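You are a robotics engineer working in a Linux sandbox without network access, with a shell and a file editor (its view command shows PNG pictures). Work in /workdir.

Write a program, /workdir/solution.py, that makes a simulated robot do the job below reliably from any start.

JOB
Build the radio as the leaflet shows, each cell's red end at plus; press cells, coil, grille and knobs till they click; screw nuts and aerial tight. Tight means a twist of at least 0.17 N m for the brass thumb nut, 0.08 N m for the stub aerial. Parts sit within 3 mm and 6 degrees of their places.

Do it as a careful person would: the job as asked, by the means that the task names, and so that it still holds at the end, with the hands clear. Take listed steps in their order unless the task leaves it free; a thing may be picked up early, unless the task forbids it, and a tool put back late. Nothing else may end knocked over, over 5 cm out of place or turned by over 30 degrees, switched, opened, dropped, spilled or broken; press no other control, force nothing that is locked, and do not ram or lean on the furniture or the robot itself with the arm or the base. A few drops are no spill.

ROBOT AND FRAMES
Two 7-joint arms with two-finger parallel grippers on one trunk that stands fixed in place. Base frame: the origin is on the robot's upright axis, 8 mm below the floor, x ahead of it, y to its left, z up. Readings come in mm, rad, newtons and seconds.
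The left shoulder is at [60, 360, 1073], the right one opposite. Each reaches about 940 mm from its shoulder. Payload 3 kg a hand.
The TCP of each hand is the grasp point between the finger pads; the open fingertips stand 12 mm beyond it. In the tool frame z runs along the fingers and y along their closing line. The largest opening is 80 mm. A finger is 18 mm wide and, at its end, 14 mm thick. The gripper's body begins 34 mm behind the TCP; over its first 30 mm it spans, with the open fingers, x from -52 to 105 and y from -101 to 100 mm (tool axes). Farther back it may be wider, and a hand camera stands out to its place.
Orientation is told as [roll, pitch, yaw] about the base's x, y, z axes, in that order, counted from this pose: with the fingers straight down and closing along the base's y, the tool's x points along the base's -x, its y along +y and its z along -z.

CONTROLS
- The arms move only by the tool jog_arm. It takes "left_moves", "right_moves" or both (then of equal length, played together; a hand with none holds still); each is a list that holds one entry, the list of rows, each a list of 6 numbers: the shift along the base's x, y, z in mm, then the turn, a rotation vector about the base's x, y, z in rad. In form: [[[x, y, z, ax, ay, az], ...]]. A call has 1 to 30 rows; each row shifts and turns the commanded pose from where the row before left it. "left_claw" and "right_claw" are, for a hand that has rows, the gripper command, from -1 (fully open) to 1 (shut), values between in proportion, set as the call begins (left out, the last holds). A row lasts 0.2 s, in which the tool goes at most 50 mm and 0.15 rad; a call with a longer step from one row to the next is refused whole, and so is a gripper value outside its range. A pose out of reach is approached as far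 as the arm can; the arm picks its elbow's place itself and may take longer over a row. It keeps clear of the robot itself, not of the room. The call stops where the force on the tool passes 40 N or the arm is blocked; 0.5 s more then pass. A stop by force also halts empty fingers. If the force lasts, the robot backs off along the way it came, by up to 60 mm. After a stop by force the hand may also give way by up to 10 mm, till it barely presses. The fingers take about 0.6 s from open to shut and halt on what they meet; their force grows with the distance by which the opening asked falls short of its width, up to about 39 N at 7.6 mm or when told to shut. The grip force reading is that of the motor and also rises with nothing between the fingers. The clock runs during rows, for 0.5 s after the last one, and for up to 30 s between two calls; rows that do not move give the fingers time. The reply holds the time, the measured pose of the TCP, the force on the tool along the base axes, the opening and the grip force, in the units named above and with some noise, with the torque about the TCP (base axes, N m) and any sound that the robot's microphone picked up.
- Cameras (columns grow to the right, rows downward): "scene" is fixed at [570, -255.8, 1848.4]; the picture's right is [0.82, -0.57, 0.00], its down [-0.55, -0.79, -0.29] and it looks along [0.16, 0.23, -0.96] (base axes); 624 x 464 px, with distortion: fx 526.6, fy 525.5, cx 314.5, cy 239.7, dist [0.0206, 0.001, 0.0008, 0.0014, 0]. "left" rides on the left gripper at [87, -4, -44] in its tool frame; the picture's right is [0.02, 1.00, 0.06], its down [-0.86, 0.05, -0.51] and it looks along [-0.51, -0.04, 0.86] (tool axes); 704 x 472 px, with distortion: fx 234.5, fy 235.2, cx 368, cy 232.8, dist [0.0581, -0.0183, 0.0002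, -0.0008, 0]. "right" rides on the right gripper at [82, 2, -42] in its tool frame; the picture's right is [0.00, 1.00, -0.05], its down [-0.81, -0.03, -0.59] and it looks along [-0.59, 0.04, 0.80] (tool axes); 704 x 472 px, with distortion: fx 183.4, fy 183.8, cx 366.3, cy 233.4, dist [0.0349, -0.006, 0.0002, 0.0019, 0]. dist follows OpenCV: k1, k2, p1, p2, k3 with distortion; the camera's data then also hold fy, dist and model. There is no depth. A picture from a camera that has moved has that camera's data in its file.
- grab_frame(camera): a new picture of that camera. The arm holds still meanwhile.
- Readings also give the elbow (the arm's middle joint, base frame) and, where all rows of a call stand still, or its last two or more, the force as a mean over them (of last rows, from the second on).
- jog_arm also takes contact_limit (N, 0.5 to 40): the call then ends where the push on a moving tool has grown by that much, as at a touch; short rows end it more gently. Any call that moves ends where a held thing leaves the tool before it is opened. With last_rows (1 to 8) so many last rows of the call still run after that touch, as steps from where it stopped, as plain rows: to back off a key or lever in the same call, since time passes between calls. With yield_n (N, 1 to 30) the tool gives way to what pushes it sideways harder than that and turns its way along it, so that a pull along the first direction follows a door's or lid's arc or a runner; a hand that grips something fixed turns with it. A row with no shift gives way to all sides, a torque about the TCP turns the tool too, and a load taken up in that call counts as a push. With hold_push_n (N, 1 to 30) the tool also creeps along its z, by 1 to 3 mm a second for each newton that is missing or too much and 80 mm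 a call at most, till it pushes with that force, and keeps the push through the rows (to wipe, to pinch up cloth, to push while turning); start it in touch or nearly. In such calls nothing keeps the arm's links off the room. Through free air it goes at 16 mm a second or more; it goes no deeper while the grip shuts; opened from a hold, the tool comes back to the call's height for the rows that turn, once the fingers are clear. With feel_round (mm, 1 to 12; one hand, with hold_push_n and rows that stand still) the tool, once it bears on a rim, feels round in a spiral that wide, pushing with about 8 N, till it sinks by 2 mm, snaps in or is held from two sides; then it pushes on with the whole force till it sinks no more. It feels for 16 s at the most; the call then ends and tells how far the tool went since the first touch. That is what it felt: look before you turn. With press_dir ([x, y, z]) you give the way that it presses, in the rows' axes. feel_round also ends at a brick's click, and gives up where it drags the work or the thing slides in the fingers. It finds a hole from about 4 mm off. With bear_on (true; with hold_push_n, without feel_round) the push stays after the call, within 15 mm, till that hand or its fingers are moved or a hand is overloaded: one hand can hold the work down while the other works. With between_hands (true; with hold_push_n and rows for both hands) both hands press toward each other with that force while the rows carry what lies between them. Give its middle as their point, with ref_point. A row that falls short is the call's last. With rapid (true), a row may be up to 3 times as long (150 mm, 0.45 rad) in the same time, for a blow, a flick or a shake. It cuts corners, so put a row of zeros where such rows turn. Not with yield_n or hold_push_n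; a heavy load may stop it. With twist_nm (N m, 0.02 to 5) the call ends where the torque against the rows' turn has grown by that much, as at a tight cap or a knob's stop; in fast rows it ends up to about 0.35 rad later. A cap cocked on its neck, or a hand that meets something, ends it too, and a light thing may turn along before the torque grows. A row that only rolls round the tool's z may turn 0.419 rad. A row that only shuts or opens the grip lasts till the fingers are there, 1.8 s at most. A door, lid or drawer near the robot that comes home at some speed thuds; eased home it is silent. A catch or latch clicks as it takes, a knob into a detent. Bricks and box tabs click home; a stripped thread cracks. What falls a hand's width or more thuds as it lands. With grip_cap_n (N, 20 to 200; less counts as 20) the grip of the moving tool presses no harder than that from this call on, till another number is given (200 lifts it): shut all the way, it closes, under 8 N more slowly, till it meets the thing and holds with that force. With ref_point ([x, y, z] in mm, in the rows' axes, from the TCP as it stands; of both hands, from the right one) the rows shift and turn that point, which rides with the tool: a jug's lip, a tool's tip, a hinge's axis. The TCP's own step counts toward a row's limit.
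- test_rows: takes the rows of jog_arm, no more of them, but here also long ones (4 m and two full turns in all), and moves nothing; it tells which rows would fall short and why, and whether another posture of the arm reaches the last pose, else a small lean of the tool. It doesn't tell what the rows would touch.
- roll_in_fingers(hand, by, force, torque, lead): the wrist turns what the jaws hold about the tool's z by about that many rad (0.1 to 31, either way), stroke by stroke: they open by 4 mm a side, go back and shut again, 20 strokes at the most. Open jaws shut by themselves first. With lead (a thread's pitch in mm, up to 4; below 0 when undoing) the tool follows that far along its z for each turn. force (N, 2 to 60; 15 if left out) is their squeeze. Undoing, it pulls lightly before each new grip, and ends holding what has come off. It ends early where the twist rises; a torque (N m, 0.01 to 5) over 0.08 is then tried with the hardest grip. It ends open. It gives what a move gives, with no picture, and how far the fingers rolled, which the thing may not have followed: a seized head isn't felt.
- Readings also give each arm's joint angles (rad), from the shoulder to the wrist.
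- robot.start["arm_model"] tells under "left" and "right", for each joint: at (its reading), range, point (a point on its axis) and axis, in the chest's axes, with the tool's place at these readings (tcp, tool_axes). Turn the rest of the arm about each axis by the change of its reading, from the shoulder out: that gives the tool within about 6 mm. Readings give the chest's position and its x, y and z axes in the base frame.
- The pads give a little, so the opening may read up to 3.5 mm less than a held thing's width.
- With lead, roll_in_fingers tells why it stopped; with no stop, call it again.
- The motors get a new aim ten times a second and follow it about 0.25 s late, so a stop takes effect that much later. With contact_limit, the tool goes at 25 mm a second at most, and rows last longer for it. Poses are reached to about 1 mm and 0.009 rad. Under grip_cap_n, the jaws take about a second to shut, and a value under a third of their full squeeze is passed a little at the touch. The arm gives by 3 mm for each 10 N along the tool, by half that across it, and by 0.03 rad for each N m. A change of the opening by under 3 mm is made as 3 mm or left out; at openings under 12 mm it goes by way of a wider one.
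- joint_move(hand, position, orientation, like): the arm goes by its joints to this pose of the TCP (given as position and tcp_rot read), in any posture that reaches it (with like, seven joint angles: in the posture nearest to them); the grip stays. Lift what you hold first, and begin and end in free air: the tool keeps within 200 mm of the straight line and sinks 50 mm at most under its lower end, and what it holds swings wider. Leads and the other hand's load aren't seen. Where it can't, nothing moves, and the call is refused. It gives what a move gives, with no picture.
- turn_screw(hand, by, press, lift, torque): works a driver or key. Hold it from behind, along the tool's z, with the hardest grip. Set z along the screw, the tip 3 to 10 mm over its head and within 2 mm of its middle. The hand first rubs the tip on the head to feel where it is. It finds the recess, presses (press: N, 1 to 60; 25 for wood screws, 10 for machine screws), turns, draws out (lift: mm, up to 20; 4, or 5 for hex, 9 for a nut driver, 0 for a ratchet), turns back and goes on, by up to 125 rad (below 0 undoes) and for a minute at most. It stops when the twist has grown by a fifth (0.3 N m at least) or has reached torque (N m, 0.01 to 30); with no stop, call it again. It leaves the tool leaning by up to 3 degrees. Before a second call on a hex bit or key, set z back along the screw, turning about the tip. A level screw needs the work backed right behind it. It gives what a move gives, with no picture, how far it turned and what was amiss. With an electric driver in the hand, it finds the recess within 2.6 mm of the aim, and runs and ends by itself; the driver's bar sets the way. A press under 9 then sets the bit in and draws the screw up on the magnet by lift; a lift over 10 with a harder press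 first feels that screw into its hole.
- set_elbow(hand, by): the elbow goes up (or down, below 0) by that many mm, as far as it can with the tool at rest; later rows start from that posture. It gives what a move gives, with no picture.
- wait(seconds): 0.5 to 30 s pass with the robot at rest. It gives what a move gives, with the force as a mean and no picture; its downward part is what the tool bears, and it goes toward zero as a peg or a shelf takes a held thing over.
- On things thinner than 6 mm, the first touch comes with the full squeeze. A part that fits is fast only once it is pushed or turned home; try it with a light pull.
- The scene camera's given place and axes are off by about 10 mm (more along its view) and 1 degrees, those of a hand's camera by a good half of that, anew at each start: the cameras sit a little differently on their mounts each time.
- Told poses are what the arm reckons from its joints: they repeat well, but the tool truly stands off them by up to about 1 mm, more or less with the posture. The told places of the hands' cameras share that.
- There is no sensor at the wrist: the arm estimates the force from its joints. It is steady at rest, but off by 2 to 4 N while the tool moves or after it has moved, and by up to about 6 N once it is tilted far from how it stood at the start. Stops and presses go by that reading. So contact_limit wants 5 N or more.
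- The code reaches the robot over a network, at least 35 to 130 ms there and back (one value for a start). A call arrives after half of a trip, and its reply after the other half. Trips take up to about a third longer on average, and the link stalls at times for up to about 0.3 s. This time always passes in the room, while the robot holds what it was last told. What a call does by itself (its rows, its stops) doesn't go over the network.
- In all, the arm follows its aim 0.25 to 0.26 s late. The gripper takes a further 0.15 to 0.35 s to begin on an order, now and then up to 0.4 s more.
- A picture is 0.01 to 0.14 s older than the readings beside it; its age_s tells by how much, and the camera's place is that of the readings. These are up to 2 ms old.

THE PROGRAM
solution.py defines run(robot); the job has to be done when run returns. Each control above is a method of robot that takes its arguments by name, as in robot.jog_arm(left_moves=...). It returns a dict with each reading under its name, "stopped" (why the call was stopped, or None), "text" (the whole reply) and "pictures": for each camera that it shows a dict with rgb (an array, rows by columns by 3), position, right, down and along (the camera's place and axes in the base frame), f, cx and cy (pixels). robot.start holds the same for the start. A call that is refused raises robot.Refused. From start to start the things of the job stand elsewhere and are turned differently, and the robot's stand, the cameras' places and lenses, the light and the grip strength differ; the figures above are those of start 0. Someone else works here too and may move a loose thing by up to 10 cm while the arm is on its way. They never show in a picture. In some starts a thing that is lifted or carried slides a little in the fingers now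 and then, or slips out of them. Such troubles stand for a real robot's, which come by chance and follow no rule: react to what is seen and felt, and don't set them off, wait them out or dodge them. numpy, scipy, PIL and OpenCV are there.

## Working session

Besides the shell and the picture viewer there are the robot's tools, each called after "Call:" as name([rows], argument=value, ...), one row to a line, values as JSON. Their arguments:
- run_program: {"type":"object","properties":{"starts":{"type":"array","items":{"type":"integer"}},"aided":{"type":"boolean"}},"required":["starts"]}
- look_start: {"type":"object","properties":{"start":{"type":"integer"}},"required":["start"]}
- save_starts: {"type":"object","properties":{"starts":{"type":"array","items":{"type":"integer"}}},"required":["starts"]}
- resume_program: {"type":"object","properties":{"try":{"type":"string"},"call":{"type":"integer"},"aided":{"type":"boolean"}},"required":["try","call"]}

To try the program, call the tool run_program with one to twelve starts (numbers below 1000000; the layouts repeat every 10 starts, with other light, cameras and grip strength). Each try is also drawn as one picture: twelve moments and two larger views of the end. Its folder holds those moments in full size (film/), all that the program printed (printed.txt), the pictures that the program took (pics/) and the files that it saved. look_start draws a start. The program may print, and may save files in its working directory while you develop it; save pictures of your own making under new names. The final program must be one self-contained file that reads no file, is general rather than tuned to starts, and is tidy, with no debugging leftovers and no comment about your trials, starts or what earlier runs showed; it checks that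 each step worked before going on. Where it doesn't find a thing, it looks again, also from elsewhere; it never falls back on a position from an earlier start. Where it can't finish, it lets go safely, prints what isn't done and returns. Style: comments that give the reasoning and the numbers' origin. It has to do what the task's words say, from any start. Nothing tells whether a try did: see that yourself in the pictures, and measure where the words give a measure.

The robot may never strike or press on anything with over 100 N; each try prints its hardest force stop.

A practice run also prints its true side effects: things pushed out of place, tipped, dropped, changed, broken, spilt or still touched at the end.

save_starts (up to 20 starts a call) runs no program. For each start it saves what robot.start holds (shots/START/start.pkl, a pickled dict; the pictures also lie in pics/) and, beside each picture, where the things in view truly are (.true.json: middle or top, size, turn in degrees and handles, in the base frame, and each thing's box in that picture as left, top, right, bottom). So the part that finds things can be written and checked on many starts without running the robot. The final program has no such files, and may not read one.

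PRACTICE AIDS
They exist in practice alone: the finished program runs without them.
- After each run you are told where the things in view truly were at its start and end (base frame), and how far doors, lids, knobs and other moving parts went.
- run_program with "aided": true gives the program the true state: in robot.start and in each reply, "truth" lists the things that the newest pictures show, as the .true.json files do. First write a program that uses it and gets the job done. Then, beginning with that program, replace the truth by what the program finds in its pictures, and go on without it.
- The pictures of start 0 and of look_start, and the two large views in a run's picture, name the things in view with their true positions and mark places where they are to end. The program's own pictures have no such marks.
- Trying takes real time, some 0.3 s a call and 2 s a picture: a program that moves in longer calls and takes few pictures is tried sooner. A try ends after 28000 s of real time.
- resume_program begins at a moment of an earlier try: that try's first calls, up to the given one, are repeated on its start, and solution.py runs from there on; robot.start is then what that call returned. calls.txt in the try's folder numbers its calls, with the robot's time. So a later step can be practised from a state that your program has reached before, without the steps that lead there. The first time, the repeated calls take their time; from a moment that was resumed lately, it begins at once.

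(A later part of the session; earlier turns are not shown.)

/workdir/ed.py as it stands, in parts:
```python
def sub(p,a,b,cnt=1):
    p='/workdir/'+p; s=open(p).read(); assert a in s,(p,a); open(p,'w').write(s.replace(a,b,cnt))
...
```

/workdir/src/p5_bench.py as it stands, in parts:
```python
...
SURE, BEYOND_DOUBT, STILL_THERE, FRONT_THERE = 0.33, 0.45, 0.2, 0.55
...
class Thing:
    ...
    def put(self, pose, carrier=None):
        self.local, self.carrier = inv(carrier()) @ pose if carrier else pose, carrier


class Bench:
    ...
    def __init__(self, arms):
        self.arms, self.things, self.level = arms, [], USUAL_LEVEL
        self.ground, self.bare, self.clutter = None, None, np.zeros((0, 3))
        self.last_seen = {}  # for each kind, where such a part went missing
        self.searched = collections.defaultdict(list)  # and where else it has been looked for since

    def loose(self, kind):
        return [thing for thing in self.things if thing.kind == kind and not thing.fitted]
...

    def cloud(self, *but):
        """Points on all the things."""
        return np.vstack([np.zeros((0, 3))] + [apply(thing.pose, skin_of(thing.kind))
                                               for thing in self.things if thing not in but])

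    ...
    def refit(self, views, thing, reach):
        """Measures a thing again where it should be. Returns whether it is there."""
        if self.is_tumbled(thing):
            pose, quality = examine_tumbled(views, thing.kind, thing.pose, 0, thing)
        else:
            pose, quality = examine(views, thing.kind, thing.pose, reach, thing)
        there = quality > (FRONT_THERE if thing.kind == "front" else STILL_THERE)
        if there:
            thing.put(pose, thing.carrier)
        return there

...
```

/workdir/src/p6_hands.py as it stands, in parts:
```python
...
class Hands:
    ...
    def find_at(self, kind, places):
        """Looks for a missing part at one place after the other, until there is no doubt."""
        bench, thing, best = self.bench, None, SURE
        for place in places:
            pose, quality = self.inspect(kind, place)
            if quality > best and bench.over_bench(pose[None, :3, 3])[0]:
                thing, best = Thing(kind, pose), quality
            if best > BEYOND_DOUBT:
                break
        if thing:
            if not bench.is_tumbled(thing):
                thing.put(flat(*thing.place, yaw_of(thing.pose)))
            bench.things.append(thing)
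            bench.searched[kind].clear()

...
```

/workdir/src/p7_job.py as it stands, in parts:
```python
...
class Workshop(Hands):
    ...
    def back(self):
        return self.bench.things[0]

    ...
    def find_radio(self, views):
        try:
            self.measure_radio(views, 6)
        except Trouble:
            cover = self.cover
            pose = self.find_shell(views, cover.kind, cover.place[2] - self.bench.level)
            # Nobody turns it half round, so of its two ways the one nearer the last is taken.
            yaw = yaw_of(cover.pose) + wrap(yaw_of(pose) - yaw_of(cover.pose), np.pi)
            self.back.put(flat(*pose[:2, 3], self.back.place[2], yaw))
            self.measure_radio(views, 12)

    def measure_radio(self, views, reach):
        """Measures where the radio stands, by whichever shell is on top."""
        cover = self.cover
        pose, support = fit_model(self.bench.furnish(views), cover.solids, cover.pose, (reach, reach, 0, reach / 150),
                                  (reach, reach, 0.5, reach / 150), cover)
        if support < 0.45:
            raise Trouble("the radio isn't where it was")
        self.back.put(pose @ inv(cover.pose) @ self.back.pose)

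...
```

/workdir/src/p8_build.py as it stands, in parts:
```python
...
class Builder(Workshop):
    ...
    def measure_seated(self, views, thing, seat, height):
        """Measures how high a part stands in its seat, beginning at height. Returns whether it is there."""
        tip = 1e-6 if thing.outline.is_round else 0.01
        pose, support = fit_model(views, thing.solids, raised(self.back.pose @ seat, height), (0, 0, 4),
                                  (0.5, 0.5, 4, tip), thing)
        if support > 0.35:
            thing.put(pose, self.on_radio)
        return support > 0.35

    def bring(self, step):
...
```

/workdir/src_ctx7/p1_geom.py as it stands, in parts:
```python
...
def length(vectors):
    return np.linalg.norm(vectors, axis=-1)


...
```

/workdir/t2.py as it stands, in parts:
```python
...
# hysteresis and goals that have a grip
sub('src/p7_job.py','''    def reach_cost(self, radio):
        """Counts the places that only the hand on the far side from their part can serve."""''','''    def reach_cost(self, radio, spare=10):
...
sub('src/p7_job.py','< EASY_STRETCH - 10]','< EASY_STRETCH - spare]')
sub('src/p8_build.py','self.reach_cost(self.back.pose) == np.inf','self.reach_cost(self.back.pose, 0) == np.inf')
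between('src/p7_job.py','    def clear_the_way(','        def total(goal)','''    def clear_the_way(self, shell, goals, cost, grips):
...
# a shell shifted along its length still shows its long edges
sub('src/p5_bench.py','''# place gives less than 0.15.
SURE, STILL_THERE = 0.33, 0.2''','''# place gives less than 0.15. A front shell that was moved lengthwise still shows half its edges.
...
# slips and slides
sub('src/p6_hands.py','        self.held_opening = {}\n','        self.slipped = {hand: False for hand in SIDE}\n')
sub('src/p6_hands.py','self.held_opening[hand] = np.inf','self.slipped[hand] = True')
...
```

```bash
cd /workdir && python3 - <<'E'
from ed import *
sub('src/p5_bench.py','''where else it has been looked for since
''','''where else it has been looked for since
        self.strictness = collections.defaultdict(lambda: 1.0)  # and which share of the usual quality is asked of it
''')
sub('src/p5_bench.py','''    def cloud(self''','''    def found_again(self, thing):
        """A thing that turns up just where it was missed shows poorly there, so less is asked of it next time."""
        self.searched[thing.kind].clear()
        if thing.kind in self.last_seen:
            unmoved = length((thing.place - self.last_seen.pop(thing.kind))[:2]) < 3
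            self.strictness[thing.kind] = max(0.5, 0.7 * self.strictness[thing.kind]) if unmoved else 1.0

    def cloud(self''')
sub('src/p5_bench.py','''(FRONT_THERE if thing.kind == "front" else STILL_THERE)
''','''(FRONT_THERE if thing.kind == "front" else STILL_THERE) * self.strictness[thing.kind]
''')
sub('src/p6_hands.py','bench.searched[kind].clear()','bench.found_again(thing)')
sub('src/p7_job.py','''            self.measure_radio(views, 12)
''','''            self.measure_radio(views, 12)
        self.bench.found_again(self.back)
''')
sub('src/p7_job.py','''        if support < 0.45:
''','''        if support < 0.45 * self.bench.strictness["back"]:
            self.bench.last_seen.setdefault("back", self.back.place)
''')
sub('src/p8_build.py','''        if support > 0.35:
            thing.put(pose, self.on_radio)
        return support > 0.35
''','''        there = support > 0.35 * self.bench.strictness[thing.kind]
        if there:
            thing.put(pose, self.on_radio)
        return there
''')
E
grep -B1 "met something\|take blue\|FIND blue" runs/034_start1301/log.txt | grep -v "^--\|SHIFT\|met some\|grab" | cut -c1-200 | sed -n 2,16p;  python3 show.py 034_start1301 452 456 486 490 521 552 k="blue board" s=400 c=6 p=50 >/dev/null
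```

```text
   # [387] take blue board left [742.0, 329.0, 733.0] lean -0.0 -0.0 [0.0, 0.0, 23.0]
   # [436] FIND blue board [700.0, 148.0, 733.0] True 0.41 at [673.6, 200.6, 756.4] tilt 1.02
   # [449] FIND blue board [675.0, 200.0, 733.0] True 0.69 at [672.8, 198.8, 757.4] tilt 2.09
   # [449] take blue board left [673.0, 199.0, 757.0] lean 0.49 -1.6 [8.7, -0.0, 30.1]
459 jog_ left 14r [-0.07, 0.03, -52.3, 0.0, 0.0, 0.0] {'contact_limit': 7} -> 798.9 j[0.3, 0.8, -0.3] [685.8, 228.9, 781.1] rpy [0.0, -0.489, -1.963] F [0.4, 0.9, 4.4] op 17.9 g 0.1 stopped in row 8 (
   # [481] take blue board left [673.0, 199.0, 757.0] lean 0.47 -1.6 [8.8, -0.0, 30.2]
493 jog_ left 14r [-0.13, 0.05, -52.6, 0.0, -0.0, 0.0] {'contact_limit': 7} -> 860.2 j[0.4, 0.8, -0.3] [686.1, 227.7, 781.5] rpy [-0.004, -0.48, -1.958] F [-0.7, 1.0, 1.0] op 17.9 g 0.1 stopped in row
   # [513] take blue board left [672.0, 198.0, 757.0] lean 0.08 -2.0 [6.1, 0.1, 31.6]
524 jog_ left 14r [-0.18, 0.07, -53.85, 0.0, 0.0, 0.0] {'contact_limit': 7} -> 912.2 j[0.5, 0.8, -0.4] [686.6, 226.2, 766.9] rpy [-0.005, -0.077, -1.96] F [-1.6, -0.7, 1.7] op 17.9 g 0.1 stopped in ro
   # [544] take blue board left [673.0, 196.0, 758.0] lean 0.48 -1.6 [8.7, -0.1, 30.1]
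555 jog_ left 14r [-0.09, 0.03, -53.03, 0.0, 0.0, -0.0] {'contact_limit': 7} -> 967.6 j[0.4, 0.8, -0.3] [683.8, 226.3, 781.7] rpy [0.0, -0.484, -1.955] F [-0.3, 0.0, 2.7] op 17.9 g 0.0 stopped in row 
   # [577] take blue board left [673.0, 197.0, 757.0] lean -0.48 1.6 [8.7, -0.0, 30.1]
589 jog_ left 14r [-0.21, 0.08, -52.47, 0.0, 0.0, 0.0] {'contact_limit': 7} -> 1028.9 j[0.7, 1.0, -0.7] [685.3, 225.5, 781.8] rpy [0.005, 0.487, 1.196] F [-0.3, 1.3, 1.0] op 17.9 g 0.0 stopped in row 
   # [609] take blue board left [672.0, 196.0, 758.0] lean 0.08 -2.0 [6.1, 0.1, 31.6]
620 jog_ left 14r [-0.18, 0.07, -53.78, 0.0, -0.0, -0.0] {'contact_limit': 7} -> 1080.5 j[0.5, 0.8, -0.4] [683.3, 225.0, 767.6] rpy [-0.004, -0.089, -1.948] F [0.5, -1.2, 1.3] op 17.9 g 0.0 stopped in
```

View /workdir/v/a.png

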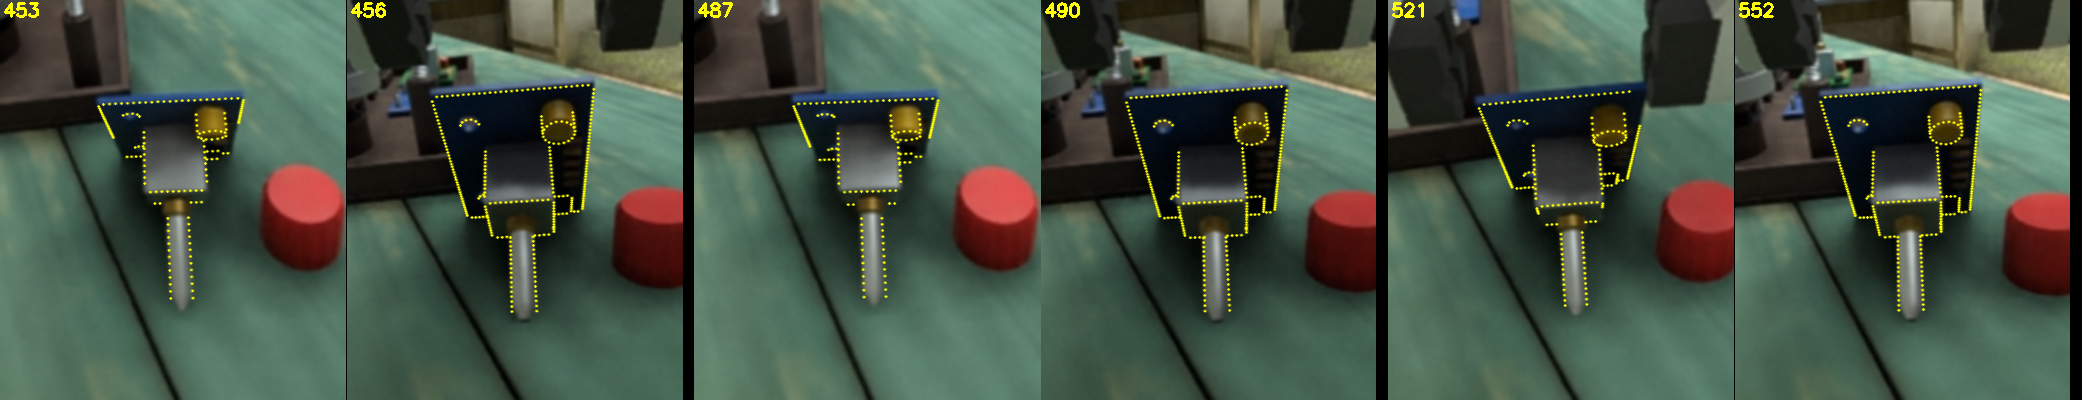

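```bash
cd /workdir && wc -l src/* && cat build.sh && ls runs | tail -20
```

```text
   213 src/p1_geom.py
   107 src/p2_models.py
   511 src/p3_vision.py
   189 src/p4_motion.py
   256 src/p5_bench.py
   477 src/p6_hands.py
   267 src/p7_job.py
   258 src/p8_build.py
  2278 total
#!/bin/bash
# build.sh [extra files]: concatenates the sources into solution.py
cd /workdir; cat src/p*.py "$@" > solution.py; python3 -m py_compile solution.py
028_start1208
028_start1209
028_start1216
028_start1219
029_start1200
029_start1202
029_start1206
029_start1207
029_start1208
029_start1209
030_start1200
031_start1202
032_start1208
033_start1207
034_start1301
034_start1303
034_start1304
034_start1305
034_start1306
034_start1308
```

```bash
cd /workdir && cat src/p6_hands.py
```

```text
# ---------------------------------------------------------------- handling

PARKED = {hand: tool_pose((600, 600 * side, 980), 0) for hand, side in SIDE.items()}
OTHER = {"left": "right", "right": "left"}
ALL_ROUND = np.arange(24) * np.pi / 12
LENGTHWISE, CROSSWISE = (0, np.pi), (np.pi / 2, -np.pi / 2)
TIP = 12.0  # the fingertips stand this far beyond the TCP
PLAY = 12.0  # the fingers come down this much wider than the part
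# How each part is held to be fitted: (the TCP in the part's frame, headings, the part's width).
# The heights keep the fingertips off the bench and the seat, and the hand's body, 34 mm behind
# the TCP, over the posts, the shafts and the aerial.
BOARD_GRIP = [((0, 0, 23), LENGTHWISE + CROSSWISE, 18)]
GRIPS = {
    "coil": [((0, 0, 6.5), LENGTHWISE, 15.3)],
    "cell": [((0, 0, 5.5), LENGTHWISE, 17.3)],
    "choke": [((x, 0, 26), LENGTHWISE, 24) for x in (-4, 4)] + [((0, 0, 26), CROSSWISE, 28)],
    "speaker": [((0, 0, 28), ALL_ROUND, 56)],
    "blue board": BOARD_GRIP,
    "green board": BOARD_GRIP,
    "front": [((0, 20, 42), LENGTHWISE, 24)],
    "nut": [((0, 0, 15), ALL_ROUND, 25)],
    "grille": [((0, 0, 19), ALL_ROUND, 56)],
    "red knob": [((0, 0, 16), ALL_ROUND, 24)],
    "white knob": [((0, 0, 16), ALL_ROUND, 32)],
    "aerial": [((0, 0, 44), ALL_ROUND, 11.5)],
}
# Where a part can be pinched to move it, however it lies: (the point between the pads, headings, width).
BOARD_PINCH = [((0, 0, 17), LENGTHWISE + CROSSWISE, 18), ((0, 0, 35), ALL_ROUND, 6)]
PINCHES = {
    "coil": [((x, 0, 0), LENGTHWISE, 15.3) for x in range(-16, 17, 8)] + [((0, 0, 0), CROSSWISE, 52)],
    "cell": [((x, 0, 0), LENGTHWISE, 17.3) for x in range(-24, 25, 8)] + [((0, 0, 0), CROSSWISE, 65)],
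    "choke": [way for side in (-7, 0, 7) for z in (6, 13, 19)
              for way in (((side, 0, z), LENGTHWISE, 24), ((0, side, z), CROSSWISE, 28))],
    "speaker": [((0, 0, 24), ALL_ROUND, 56), ((0, 0, 7), ALL_ROUND, 27)],
    "blue board": BOARD_PINCH,
    "green board": BOARD_PINCH,
    "front": [((0, 20, 38), LENGTHWISE, 24)],
    "nut": [((0, 0, z), ALL_ROUND, 25) for z in (8, 12)],
    "grille": [((0, 0, 10), ALL_ROUND, 56)],
    "red knob": [((0, 0, z), ALL_ROUND, 23.5) for z in (7, 13)],
    "white knob": [((0, 0, z), ALL_ROUND, 31.5) for z in (7, 13)],
    "aerial": [((0, 0, 34), ALL_ROUND, 11.5), ((0, 0, 52), ALL_ROUND, 11.5)],
}
# Leaning outward by 0.8 rad, the fingers reach 90 mm further. Beyond 1 rad the wrist meets the bench.
STEEPEST = 1.01
HEAD_DOWN = 2.3  # tilted further than this, a part can't be stood up by leaning one hand
# Views of a place from all round: (turn from the arm's bearing, lean, mm back, mm up).
ALL_ROUND_VIEWS = ((0, 0.5, 60, 115), (1.3, -0.1, 0, 130), (-1.3, -0.1, 0, 130), (-2.7, -0.35, -10, 130))

# The camera's line of sight to what lies just under the fingers, in the tool frame.
SIGHT = [Solid(frame((19, 0, -6), (0, 2.3, 0)), (6, 6), 90, True, None, "")]

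# local: the tool in the part's frame; stance: how the part is to lie when it is put down.
UPRIGHT = np.eye(4)
Grip = collections.namedtuple("Grip", "hand local width play stance", defaults=[PLAY, UPRIGHT])


def grips_for(hand, ways, leans=(0,)):
    return [Grip(hand, tool_pose(point, heading, lean), width)
            for point, headings, width in ways for heading in headings for lean in leans]


def fitting_grips(kind):
    return [grip for hand in SIDE for grip in grips_for(hand, GRIPS[kind])]


def square_pinches(thing):
    """Yields the grips, with their costs, that hold a thing as it lies and can stand it more nearly upright."""
    head_down = tilt_of(thing.pose) > HEAD_DOWN
    for point, headings, width in PINCHES[thing.kind]:
        for grip in grips_for(None, [(point, headings, width)], np.arange(-31, 32) * 0.1):
            slope = abs((thing.pose @ grip.local)[2, 1])
            if slope < (0.2 if headings is ALL_ROUND else 0.6):  # a round part always offers a level closing line
                # The hand should stand about along the part's upright: from its top, or from its foot if that is up.
                askew = abs(wrap(lean_of(grip.local) + np.pi * head_down) + 0.2)
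                yield grip, (3 * slope + 6 * max(0, askew - (0.2 if head_down else 0.7))
                             + length(point - thing.outline.middle) / 15 + (abs(width - GRIPS[thing.kind][0][2]) > 5))


def rough_pinches(thing):
    """The same for grips across a thing in any direction. It may turn as the fingers shut."""
    skin, stance = apply(thing.pose, skin_of(thing.kind)), frame(-thing.place) @ thing.pose
    points = [apply(thing.pose, point) for point, _, _ in PINCHES[thing.kind] if thing.kind not in SQUAT]
    for point, heading, lean in itertools.product([skin.mean(0)] + points, ALL_ROUND, np.arange(-3, 4) * 0.3):
        tool = tool_pose(point, heading, lean)
        x, y, z = apply(inv(tool), skin).T
        across = y[(np.abs(x) < 9) & (np.abs(z) < TIP)]  # what lies between the pads
        if np.ptp(across) < 72:
            tool = tool @ frame((0, (across.min() + across.max()) / 2, 0))
            yield (Grip(None, inv(thing.pose) @ tool, np.ptp(across), stance=stance),
                   np.ptp(across) / 10 + length(point - skin.mean(0)) / 15)


@functools.cache
def hand_corners(opening):
    return np.vstack([apply(solid.pose, solid.rim(level, 12)[0]) for solid in whole_hand(opening) for level in (0, 1)])


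def slide_of(kind):
    """How far a part may slide down between the fingers without leaving them."""
    return max(14, OUTLINES[kind].height - 35)


def cheapest(options, cost):
    """The option of the least cost and that cost; None if all are infinite."""
    costs = [cost(option) for option in options]
    return (options[int(np.argmin(costs))], min(costs)) if min(costs, default=np.inf) < np.inf else (None, np.inf)


class Hands:
    """What the hands can do with a thing."""

    def __init__(self, robot):
        self.arms = Arms(robot)
        self.bench = Bench(self.arms)
        self.held = {hand: None for hand in SIDE}
        self.stance = {hand: UPRIGHT for hand in SIDE}
        self.slipped = {hand: False for hand in SIDE}
        self.home = {}  # for each kind, where such a part last stood on the bench
        self.misses = []  # poses in which the fingers got no hold

    # ---- choosing poses

    def room(self, hand, tool, opening, cloud):
        """How far the hand stays from the cloud and, counted fivefold, from the bench."""
        over_bench = apply(tool, hand_corners(round(opening)))[:, 2].min() - self.bench.level
        room = clearance(whole_hand(opening), tool, cloud, min(12, 5 * over_bench)) if over_bench > 0 else 0
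        if room > 0 and tool[2, 2] > -0.95:  # a leaning hand brings the wrist's housing down
            wrist = wrist_of(hand, tool)
            for middle in wrist + np.outer((-45, 0, 45), unit(np.cross(tool[:3, 2], wrist - tool[:3, 3]))):
                room = min(room, length(cloud - middle).min(initial=middle[2] - self.bench.level) - WRIST_RADIUS)
        return room

    def cost(self, hand, tool, opening, cloud, stretch=EASY_STRETCH):
        """How awkward a pose is; infinite where it can't be taken."""
        room = self.room(hand, tool, opening, cloud) if in_reach(hand, tool, stretch) else 0
        if room < 0.1:
            return np.inf
        crowded = 10 - clearance(whole_hand(opening), tool, self.bench.clutter, 10)
        return (12 / (room + 0.5) + 0.3 * crowded + max(0, stretch_of(hand, tool) - 690) / 8
                + 0.1 * twist_of(hand, tool) ** 2)

    def taking_cost(self, grip, pose, cloud, stretch=EASY_STRETCH):
        """The same for a grip, which also needs a free way in, and is the better for a free view."""
        tool, opening = pose @ grip.local, min(grip.width + grip.play, 80)
        cost = self.cost(grip.hand, tool, opening, cloud, stretch)
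        if cost == np.inf or tool[2, 2] > -0.99 and any(
                clearance(gripper(round(opening)), withdrawn(tool, height), cloud, 1) < 0 for height in (12, 24, 36)):
            return np.inf
        missed = sum(length(tool[:3, 3] - miss[:3, 3]) < 8 and length(turn_between(tool, miss)) < 0.35
                     for miss in self.misses)
        return cost + 0.8 * (clearance(SIGHT, tool, cloud, 1) < 0) + 4 * missed

    # ---- getting about

    def go(self, hand, *goals, **options):
        stop = self.arms.move(hand, *goals, **options)
        if stop and "left the tool" in stop:
            self.slipped[hand] = True
        if stop:
            raise Trouble(f"the {hand} arm was stopped: {stop}")

    def is_clear(self, hand, tool, cloud):
        """Whether the hand and its load may pass here. The arm lags, and a load may slide down."""
        load = self.held[hand]
        if self.room(hand, tool, self.arms.opening(hand), cloud) < 10:
            return False
        return not load or all(clearance(load.solids, pose, cloud, 14) >= 14 and
                               heights_of(load.kind, pose).min() > self.bench.level + 14
                               for pose in (raised(tool @ load.local, -slid) for slid in {0, slide_of(load.kind) - 14}))

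    def travel(self, hand, goal):
        """Goes to goal over everything, and no higher than that takes, so that a slip does little harm."""
        self.park(OTHER[hand], goal)
        arms, cloud = self.arms, np.vstack([self.bench.cloud(self.held[hand]), self.bench.clutter])
        start = arms.aim[hand]
        if length(goal[:2, 3] - start[:2, 3]) < 6 and length(turn_between(start, goal)) < 0.1:
            return self.go(hand, goal)
        path, heights = [start] + path_between(hand, start, goal, 12, 0.1, arms.twist(hand)), []
        for pose in path:
            lift = next((lift for lift in range(0, 200, 8) if self.is_clear(hand, raised(pose, lift), cloud)), 200)
            heights.append(pose[2, 3] + lift)
        # Rising begins and sinking ends 36 mm wide of what is in the way, at a slope of 1 at most.
        steps = np.abs(np.arange(len(path))[:, None] - np.arange(len(path)))
        lifts = np.array(heights) - [pose[2, 3] for pose in path]
        heights = np.where(lifts > 0, heights - 12 * np.maximum(steps - 3, 0), 0).max(1)
        path = [within_reach(hand, raised(pose, max(0, height - pose[2, 3])), FULL_STRETCH)
                for pose, height in zip(path, heights)]
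        for leg in (path[:1], path[2:-1:2] + path[-1:], [goal]):
            if length(leg[-1][:3, 3] - arms.aim[hand][:3, 3]) > 0.5 or len(leg) > 1:
                self.go(hand, *leg, swing=0.145)

    def park(self, hand, unless=None):
        """Takes the hand out of the way; with unless, only if the other isn't on its way to park."""
        if unless is not PARKED[OTHER[hand]] and length(self.arms.aim[hand][:3, 3] - PARKED[hand][:3, 3]) > 20:
            self.travel(hand, PARKED[hand])

    def look_from(self, hand, tool):
        self.travel(hand, within_reach(hand, tool))
        return self.bench.look(hand)

    def look_round(self, hand, place, higher=0):
        views = []
        for turn, lean, back, up in ALL_ROUND_VIEWS:
            heading = bearing(hand, place) + SIDE[hand] * turn
            tool = within_reach(hand, tool_pose(apply(flat(*place, heading), (-back, 0, up + higher)), heading, lean))
            while clearance(whole_hand(80), tool, self.bench.clutter) < 15:
                tool = frame((-10, 0, 10)) @ tool
            views.append(self.look_from(hand, tool))
        return views

    def inspect(self, kind, place):
        """Looks from all round for a part near this place, at any tilt. Returns its pose and the fit's quality."""
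        hand = min(SIDE, key=lambda hand: length(place - SHOULDER[hand]))
        views = self.look_round(hand, place, max(25, OUTLINES[kind].height - 20))  # it may stand on the radio
        return self.bench.best_tumbled(views, kind, tumbled_poses(views, kind, place, self.bench.cloud()))

    def find_at(self, kind, places):
        """Looks for a missing part at one place after the other, until there is no doubt."""
        bench, thing, best = self.bench, None, SURE
        for place in places:
            pose, quality = self.inspect(kind, place)
            if quality > best and bench.over_bench(pose[None, :3, 3])[0]:
                thing, best = Thing(kind, pose), quality
            if best > BEYOND_DOUBT:
                break
        if thing:
            if not bench.is_tumbled(thing):
                thing.put(flat(*thing.place, yaw_of(thing.pose)))
            bench.things.append(thing)
            bench.found_again(thing)

    def lower(self, hand, depth, step=1.5):
        """Goes straight down by depth or till it touches. Returns whether it touched."""
        stop = self.arms.move(hand, raised(self.arms.aim[hand], -depth), step=step, contact_limit=6)
        if stop and "the force on the tool" not in stop:
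            raise Trouble(f"the {hand} arm was stopped: {stop}")
        return bool(stop)

    def push(self, hand, force, rows=6, **options):
        """Presses straight down with this force for a few still rows."""
        return self.arms.jog(hand, [self.arms.aim[hand]] * rows, hold_push_n=force, press_dir=[0, 0, -1], **options)

    # ---- taking and leaving

    def approach(self, thing, grip):
        """Measures the thing from close by, ending with the fingers just over it."""
        arms, bench, hand = self.arms, self.bench, grip.hand
        tips = apply(thing.pose @ grip.local, hand_corners(round(grip.width)))[:, 2].min()
        over = 25 if thing.outline.radius > 100 else max(20, heights_of(thing.kind, thing.pose).max() - tips + 8)
        views = []
        for height, reach in ((over + 70, 6), (over, 2)):
            self.travel(hand, within_reach(hand, withdrawn(thing.pose @ grip.local, height), FULL_STRETCH))
            if abs(arms.opening(hand) - min(grip.width + 30, 80)) > 4:
                arms.set_opening(hand, grip.width + 30)
            view, skin = bench.look(hand), apply(thing.pose, skin_of(thing.kind))
            # A picture in which the radio or the fingers hide most of the thing tells nothing.
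            if view.sees(skin, thing).sum() > 0.4 * view.in_picture(skin)[1].sum():
                views.append(view)
                if not bench.refit([view], thing, reach):
                    self.lose(thing)
        bench.refit(views, thing, 0)
        bench.check_side(views, thing)

    def lose(self, thing):
        if thing.kind != "back":
            self.bench.strike_off(thing)
        raise Trouble(f"the {thing.kind} isn't where it was")

    def pinch(self, thing, grip):
        """Brings the fingers down round the thing and shuts them."""
        arms, hand = self.arms, grip.hand
        self.approach(thing, grip)
        goal = thing.pose @ grip.local
        self.misses.append(goal)
        arms.set_opening(hand, grip.width + grip.play)
        self.go(hand, within_reach(hand, withdrawn(goal, arms.aim[hand][2, 3] - goal[2, 3]), FULL_STRETCH))
        # A touch within 3.5 mm of the goal is the bench, whose height is known to about 1 mm.
        if arms.move(hand, goal, step=4, contact_limit=7) and arms.pose(hand)[2, 3] > goal[2, 3] + 3.5:
            raise Trouble(f"the fingers met something on the way down to the {thing.kind}")
        arms.settle(hand, raised(goal, max(0, arms.aim[hand][2, 3] - goal[2, 3])), 0.7)
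        self.shut(thing, grip)
        self.misses.pop()

    def shut(self, thing, grip):
        held = self.arms.set_opening(grip.hand, 0)
        # The pads give, so the opening reads up to 3.5 mm less than the width.
        if not max(grip.width - 4 if grip.stance is UPRIGHT else 2, 1) < held < grip.width + 2:
            self.arms.set_opening(grip.hand, max(grip.width, held) + grip.play)
            raise Trouble(f"the fingers shut to {held} mm on the {thing.kind}")

    def take(self, thing, grip):
        self.pinch(thing, grip)
        if not self.bench.is_tumbled(thing):
            self.home[thing.kind] = thing.pose
        self.carry(thing, grip)

    def carry(self, thing, grip):
        """Notes that the thing rides on the hand, whose fingers have brought it to their middle and square to them."""
        local = inv(grip.local)
        local[[0, 2], 3] = (inv(self.arms.pose(grip.hand)) @ thing.pose)[[0, 2], 3]
        thing.local, thing.carrier = local, functools.partial(self.arms.pose, grip.hand)
        self.held[grip.hand], self.stance[grip.hand], self.slipped[grip.hand] = thing, grip.stance, False

    def grip_of(self, hand):
        return Grip(hand, inv(self.held[hand].local), self.arms.opening(hand), stance=self.stance[hand])

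    def has_slipped(self, hand):
        """Whether the thing was felt to leave the fingers, or they have shut on nothing."""
        return self.slipped[hand] or self.arms.opening(hand) < 2

    def check_hold(self, hand, view):
        """Measures how the thing sits in the fingers, where it may have slid down."""
        thing, level = self.held[hand], flat(*view.tool[:3, 3], heading_of(view.tool))
        if self.has_slipped(hand):
            raise Trouble(f"the {thing.kind} has slipped out of the fingers")
        # (mm slid, ranges, spreads): it sits as taken, has slid, or has slid and swung; a tall part can slide far.
        accounts = [(0, (), (0.4, 0.3, 0.4, 0.01, 0.002, 0.005)),
                    (5, (1.5, 0, 7), (0.5, 0.3, 5, 0.01, 0.002, 0.01)),
                    (4, (4, 0, 7, 0, 0, 0.25), (4, 0.5, 5, 0.02, 0.01, 0.2))]
        accounts += [(22, (1.5, 0, 12), accounts[1][2])] * (slide_of(thing.kind) > 14)
        fits = [fit_model([view], thing.solids, raised(thing.pose, -slid), ranges, spreads, thing, level)
                for slid, ranges, spreads in accounts]
        # The simplest account of the picture wins unless another fits clearly better.
        pose, _ = fits[int(np.argmax([support - 0.04 * min(i, 2) for i, (_, support) in enumerate(fits)]))]
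        thing.put(pose, thing.carrier)

    def release(self, hand, play, carrier=None):
        thing, pose = self.held[hand], self.held[hand].pose
        self.arms.set_opening(hand, self.arms.opening(hand) + play)
        self.held[hand] = None
        thing.put(pose, carrier)

    def leaving(self, kind, grip, place):
        """The pose nearest to its stance that a grip can leave a part in, at most 3 mm over the bench."""
        wanted = place @ grip.stance @ grip.local
        for lean in np.linspace(np.clip(lean_of(wanted), -STEEPEST, STEEPEST), 0, 15):
            tool = tool_pose(wanted[:3, 3], heading_of(wanted), lean)
            pose = tool @ inv(grip.local)
            foot = heights_of(kind, pose).min()
            drop = max(0, foot + 1.5 - apply(tool, hand_corners(round(grip.width)))[:, 2].min())
            if drop < 3:
                break
        return raised(pose, self.bench.level - foot + drop)

    def set_down(self, hand, pose):
        """Stands the held thing on the bench."""
        thing, arms = self.held[hand], self.arms

        def goal():
            return self.leaving(thing.kind, self.grip_of(hand), pose) @ inv(thing.local)

        self.travel(hand, raised(goal(), slide_of(thing.kind) + 2))
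        self.check_hold(hand, self.bench.look(hand))
        self.go(hand, raised(goal(), 8))
        self.lower(hand, 10, 2)
        self.release(hand, PLAY)
        tipped = tilt_of(thing.pose) > 0.1 or self.stance[hand] is not UPRIGHT
        thing.put(flat(*thing.place[:2], self.bench.level + REST.get(thing.kind, 0), yaw_of(thing.pose)))
        self.go(hand, within_reach(hand, raised(arms.aim[hand], thing.outline.height + 10), FULL_STRETCH), step=20)
        if tipped:  # it has still had to fall onto its foot, or onto its side
            self.bench.strike_off(thing)
            self.find_at(thing.kind, [self.bench.last_seen[thing.kind]])

    def put_back(self, hand):
        """Stands the held thing where it was taken from, or on a free spot."""
        thing = self.held[hand]
        pose = self.resting_place(thing, self.grip_of(hand), fitting_grips(thing.kind))
        if pose is None:
            raise Trouble(f"there is no room to put the {thing.kind} down")
        self.set_down(hand, pose)

    def turn_over(self, thing, grip):
        """Passes a thing that was taken foot up to the other hand, which stands it on its foot."""
        arms, giver, taker = self.arms, grip.hand, OTHER[grip.hand]
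        # The hands meet nearly level, so high that their bodies clear the tallest part.
        place = np.array([660, 0, self.bench.level + 200])
        upright = tool_pose(place, SIDE[taker] * np.pi / 2)
        facing = frame(place, (1.35 * SIDE[giver], 0, 0)) @ FINGERS_DOWN
        # Of the taker's grips, this one sets the two pairs of fingers crosswise.
        way = max(grips_for(taker, GRIPS[thing.kind]),
                  key=lambda way: (facing @ inv(way.local) @ grip.local)[:3, 1] @ upright[:3, 1])
        self.travel(giver, upright)
        self.check_hold(giver, self.bench.look(giver))
        arms.set_opening(taker, way.width + 16)
        try:
            self.go(giver, facing @ inv(way.local) @ inv(thing.local))
            self.go(taker, thing.pose @ way.local @ frame(-45 * UP))
            view = self.bench.look(taker)
            view.others.append((giver, gripper(round(arms.opening(giver))), arms.pose(giver)))
            pose, quality = examine_tumbled([view], thing.kind, thing.pose, 2, thing)
            if quality < STILL_THERE:
                raise Trouble(f"the {taker} hand doesn't see the {thing.kind} in the other")
            goal = frame(np.clip(pose[:3, 3] - thing.place, -2, 2)) @ thing.pose @ way.local
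            self.go(taker, goal, step=4, contact_limit=8)
            arms.settle(taker, goal, 0.7)
            self.shut(thing, way)
            self.release(giver, 16)
            self.carry(thing, way)
        finally:
            empty = giver if self.held[taker] else taker
            arms.move(empty, arms.aim[empty] @ frame(-50 * UP), PARKED[empty])
            self.go(OTHER[empty], tool_pose(place, heading_of(arms.aim[OTHER[empty]])))
        self.put_back(taker)

    # ---- making room

    def handling_grips(self, thing, pinches):
        """Those of these pinches, shifted a little, that a hand has room for; the best first."""
        kind, cloud, options, found = thing.kind, self.bench.cloud(), [], []
        for pinch, cost in pinches(thing):
            tool = thing.pose @ pinch.local
            lean = abs(lean_of(tool))
            hands = [hand for hand in SIDE if lean < STEEPEST and in_reach(hand, raised(tool, 10), FULL_STRETCH + 4)]
            # Rising keeps the tips off the ground; 2 mm short of the tips, the pads still hold.
            for hand, rise, aside in itertools.product(hands, (3, 7, 10), (0, -5, 5)):
                local = inv(thing.pose) @ raised(tool, rise) @ frame((aside, 0, 0))
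                if abs((inv(local) @ pinch.local)[0, 3]) < 7.5:
                    options += [(cost + 2 * lean + 0.025 * rise ** 2 + 0.3 * abs(aside) + 1.5 * (play < PLAY),
                                 pinch._replace(hand=hand, local=local, play=play)) for play in (PLAY, 4)]
        near, enough = cloud[length(cloud - apply(thing.pose, thing.outline.middle)) < 60], collections.Counter()
        for cost, grip in sorted(options, key=lambda option: option[0]):
            if enough[grip.hand] < 25 and clearance(
                    gripper(round(grip.width + grip.play)), thing.pose @ grip.local, near, 1) > 0:
                cost += 0.5 * self.taking_cost(grip, thing.pose, cloud, FULL_STRETCH)
                if cost < np.inf:
                    righting = grip.stance is UPRIGHT and tilt_of(thing.pose) < HEAD_DOWN
                    tilt = tilt_of(self.leaving(kind, grip, UPRIGHT)) if righting else 0
                    found.append((cost + 8 * tilt, grip))
                    enough[grip.hand] += 1 if tilt < 0.4 else 0.1
        return [grip for _, grip in sorted(found, key=lambda option: option[0])]

    def free_spots(self, thing, keep_out):
        """Places for the thing on the bare bench, the near and roomy ones first."""
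        spots = np.array([(x, y, self.bench.level + REST.get(thing.kind, 0))
                          for x in range(480, 860, 15) for y in range(-420, 421, 15)])
        taken = [(other.kind, other.pose) for other in self.bench.things if other is not thing] + list(keep_out)
        room = np.min([gap(kind, pose, spots) for kind, pose in taken] + [self.bench.bare_round(spots)], 0)
        room -= length(thing.outline.size) if not thing.outline.is_round else thing.outline.size[0]
        order = np.argsort(length(spots - thing.place) - 8 * np.minimum(room, 35))
        return spots[order][room[order] > 12]

    def shift(self, thing, later, keep_out=()):
        """Moves a thing to where it can be taken by one of the later grips."""
        for pinches in (square_pinches, rough_pinches):
            grips = self.handling_grips(thing, pinches)
            if grips and pinches is square_pinches and tilt_of(thing.pose) > HEAD_DOWN:
                self.take(thing, grips[0])
                return self.turn_over(thing, grips[0])
            tried = collections.Counter()
            for grip in grips:
                tried[grip.hand] += 1
                pose = self.resting_place(thing, grip, later, keep_out) if tried[grip.hand] < 3 else None
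                if pose is not None:
                    self.take(thing, grip)
                    return self.set_down(grip.hand, pose)
        self.bench.strike_off(thing)  # it may have been seen wrongly, so it is looked for afresh
        raise Trouble(f"there is no way to move the {thing.kind}")

    def resting_place(self, thing, grip, later, keep_out=()):
        """A pose on the bench that this grip can leave the thing in, and one of the later grips take it from."""
        cloud, hands = self.bench.cloud(thing), {way.hand for way in later}
        spots = [spot for spot in self.free_spots(thing, keep_out)
                 if any(in_reach(hand, tool_pose(spot, 0), EASY_STRETCH - 12) for hand in hands)
                 and stretch_of(grip.hand, tool_pose(spot, 0)) < EASY_STRETCH + 60 * abs(lean_of(grip.stance @ grip.local))]
        yaw = heading_of(thing.pose @ grip.local) - heading_of(grip.stance @ grip.local)
        poses = [flat(*spot, yaw + turn) for spot in spots[:60] for turn in (0, 0.8, -0.8, 1.6, -1.6)]
        if self.bench.is_tumbled(thing) and thing.kind in self.home and not keep_out:
            poses.insert(0, self.home[thing.kind])
        for pose in poses:
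            left = self.leaving(thing.kind, grip, pose)
            if (clearance(thing.solids, left, cloud) > 3 and self.taking_cost(grip._replace(play=PLAY), left, cloud) < 5
                    and any(self.taking_cost(way, pose, cloud) < 3.5 for way in later[::1 + len(later) // 12])):
                return pose
        return None
```

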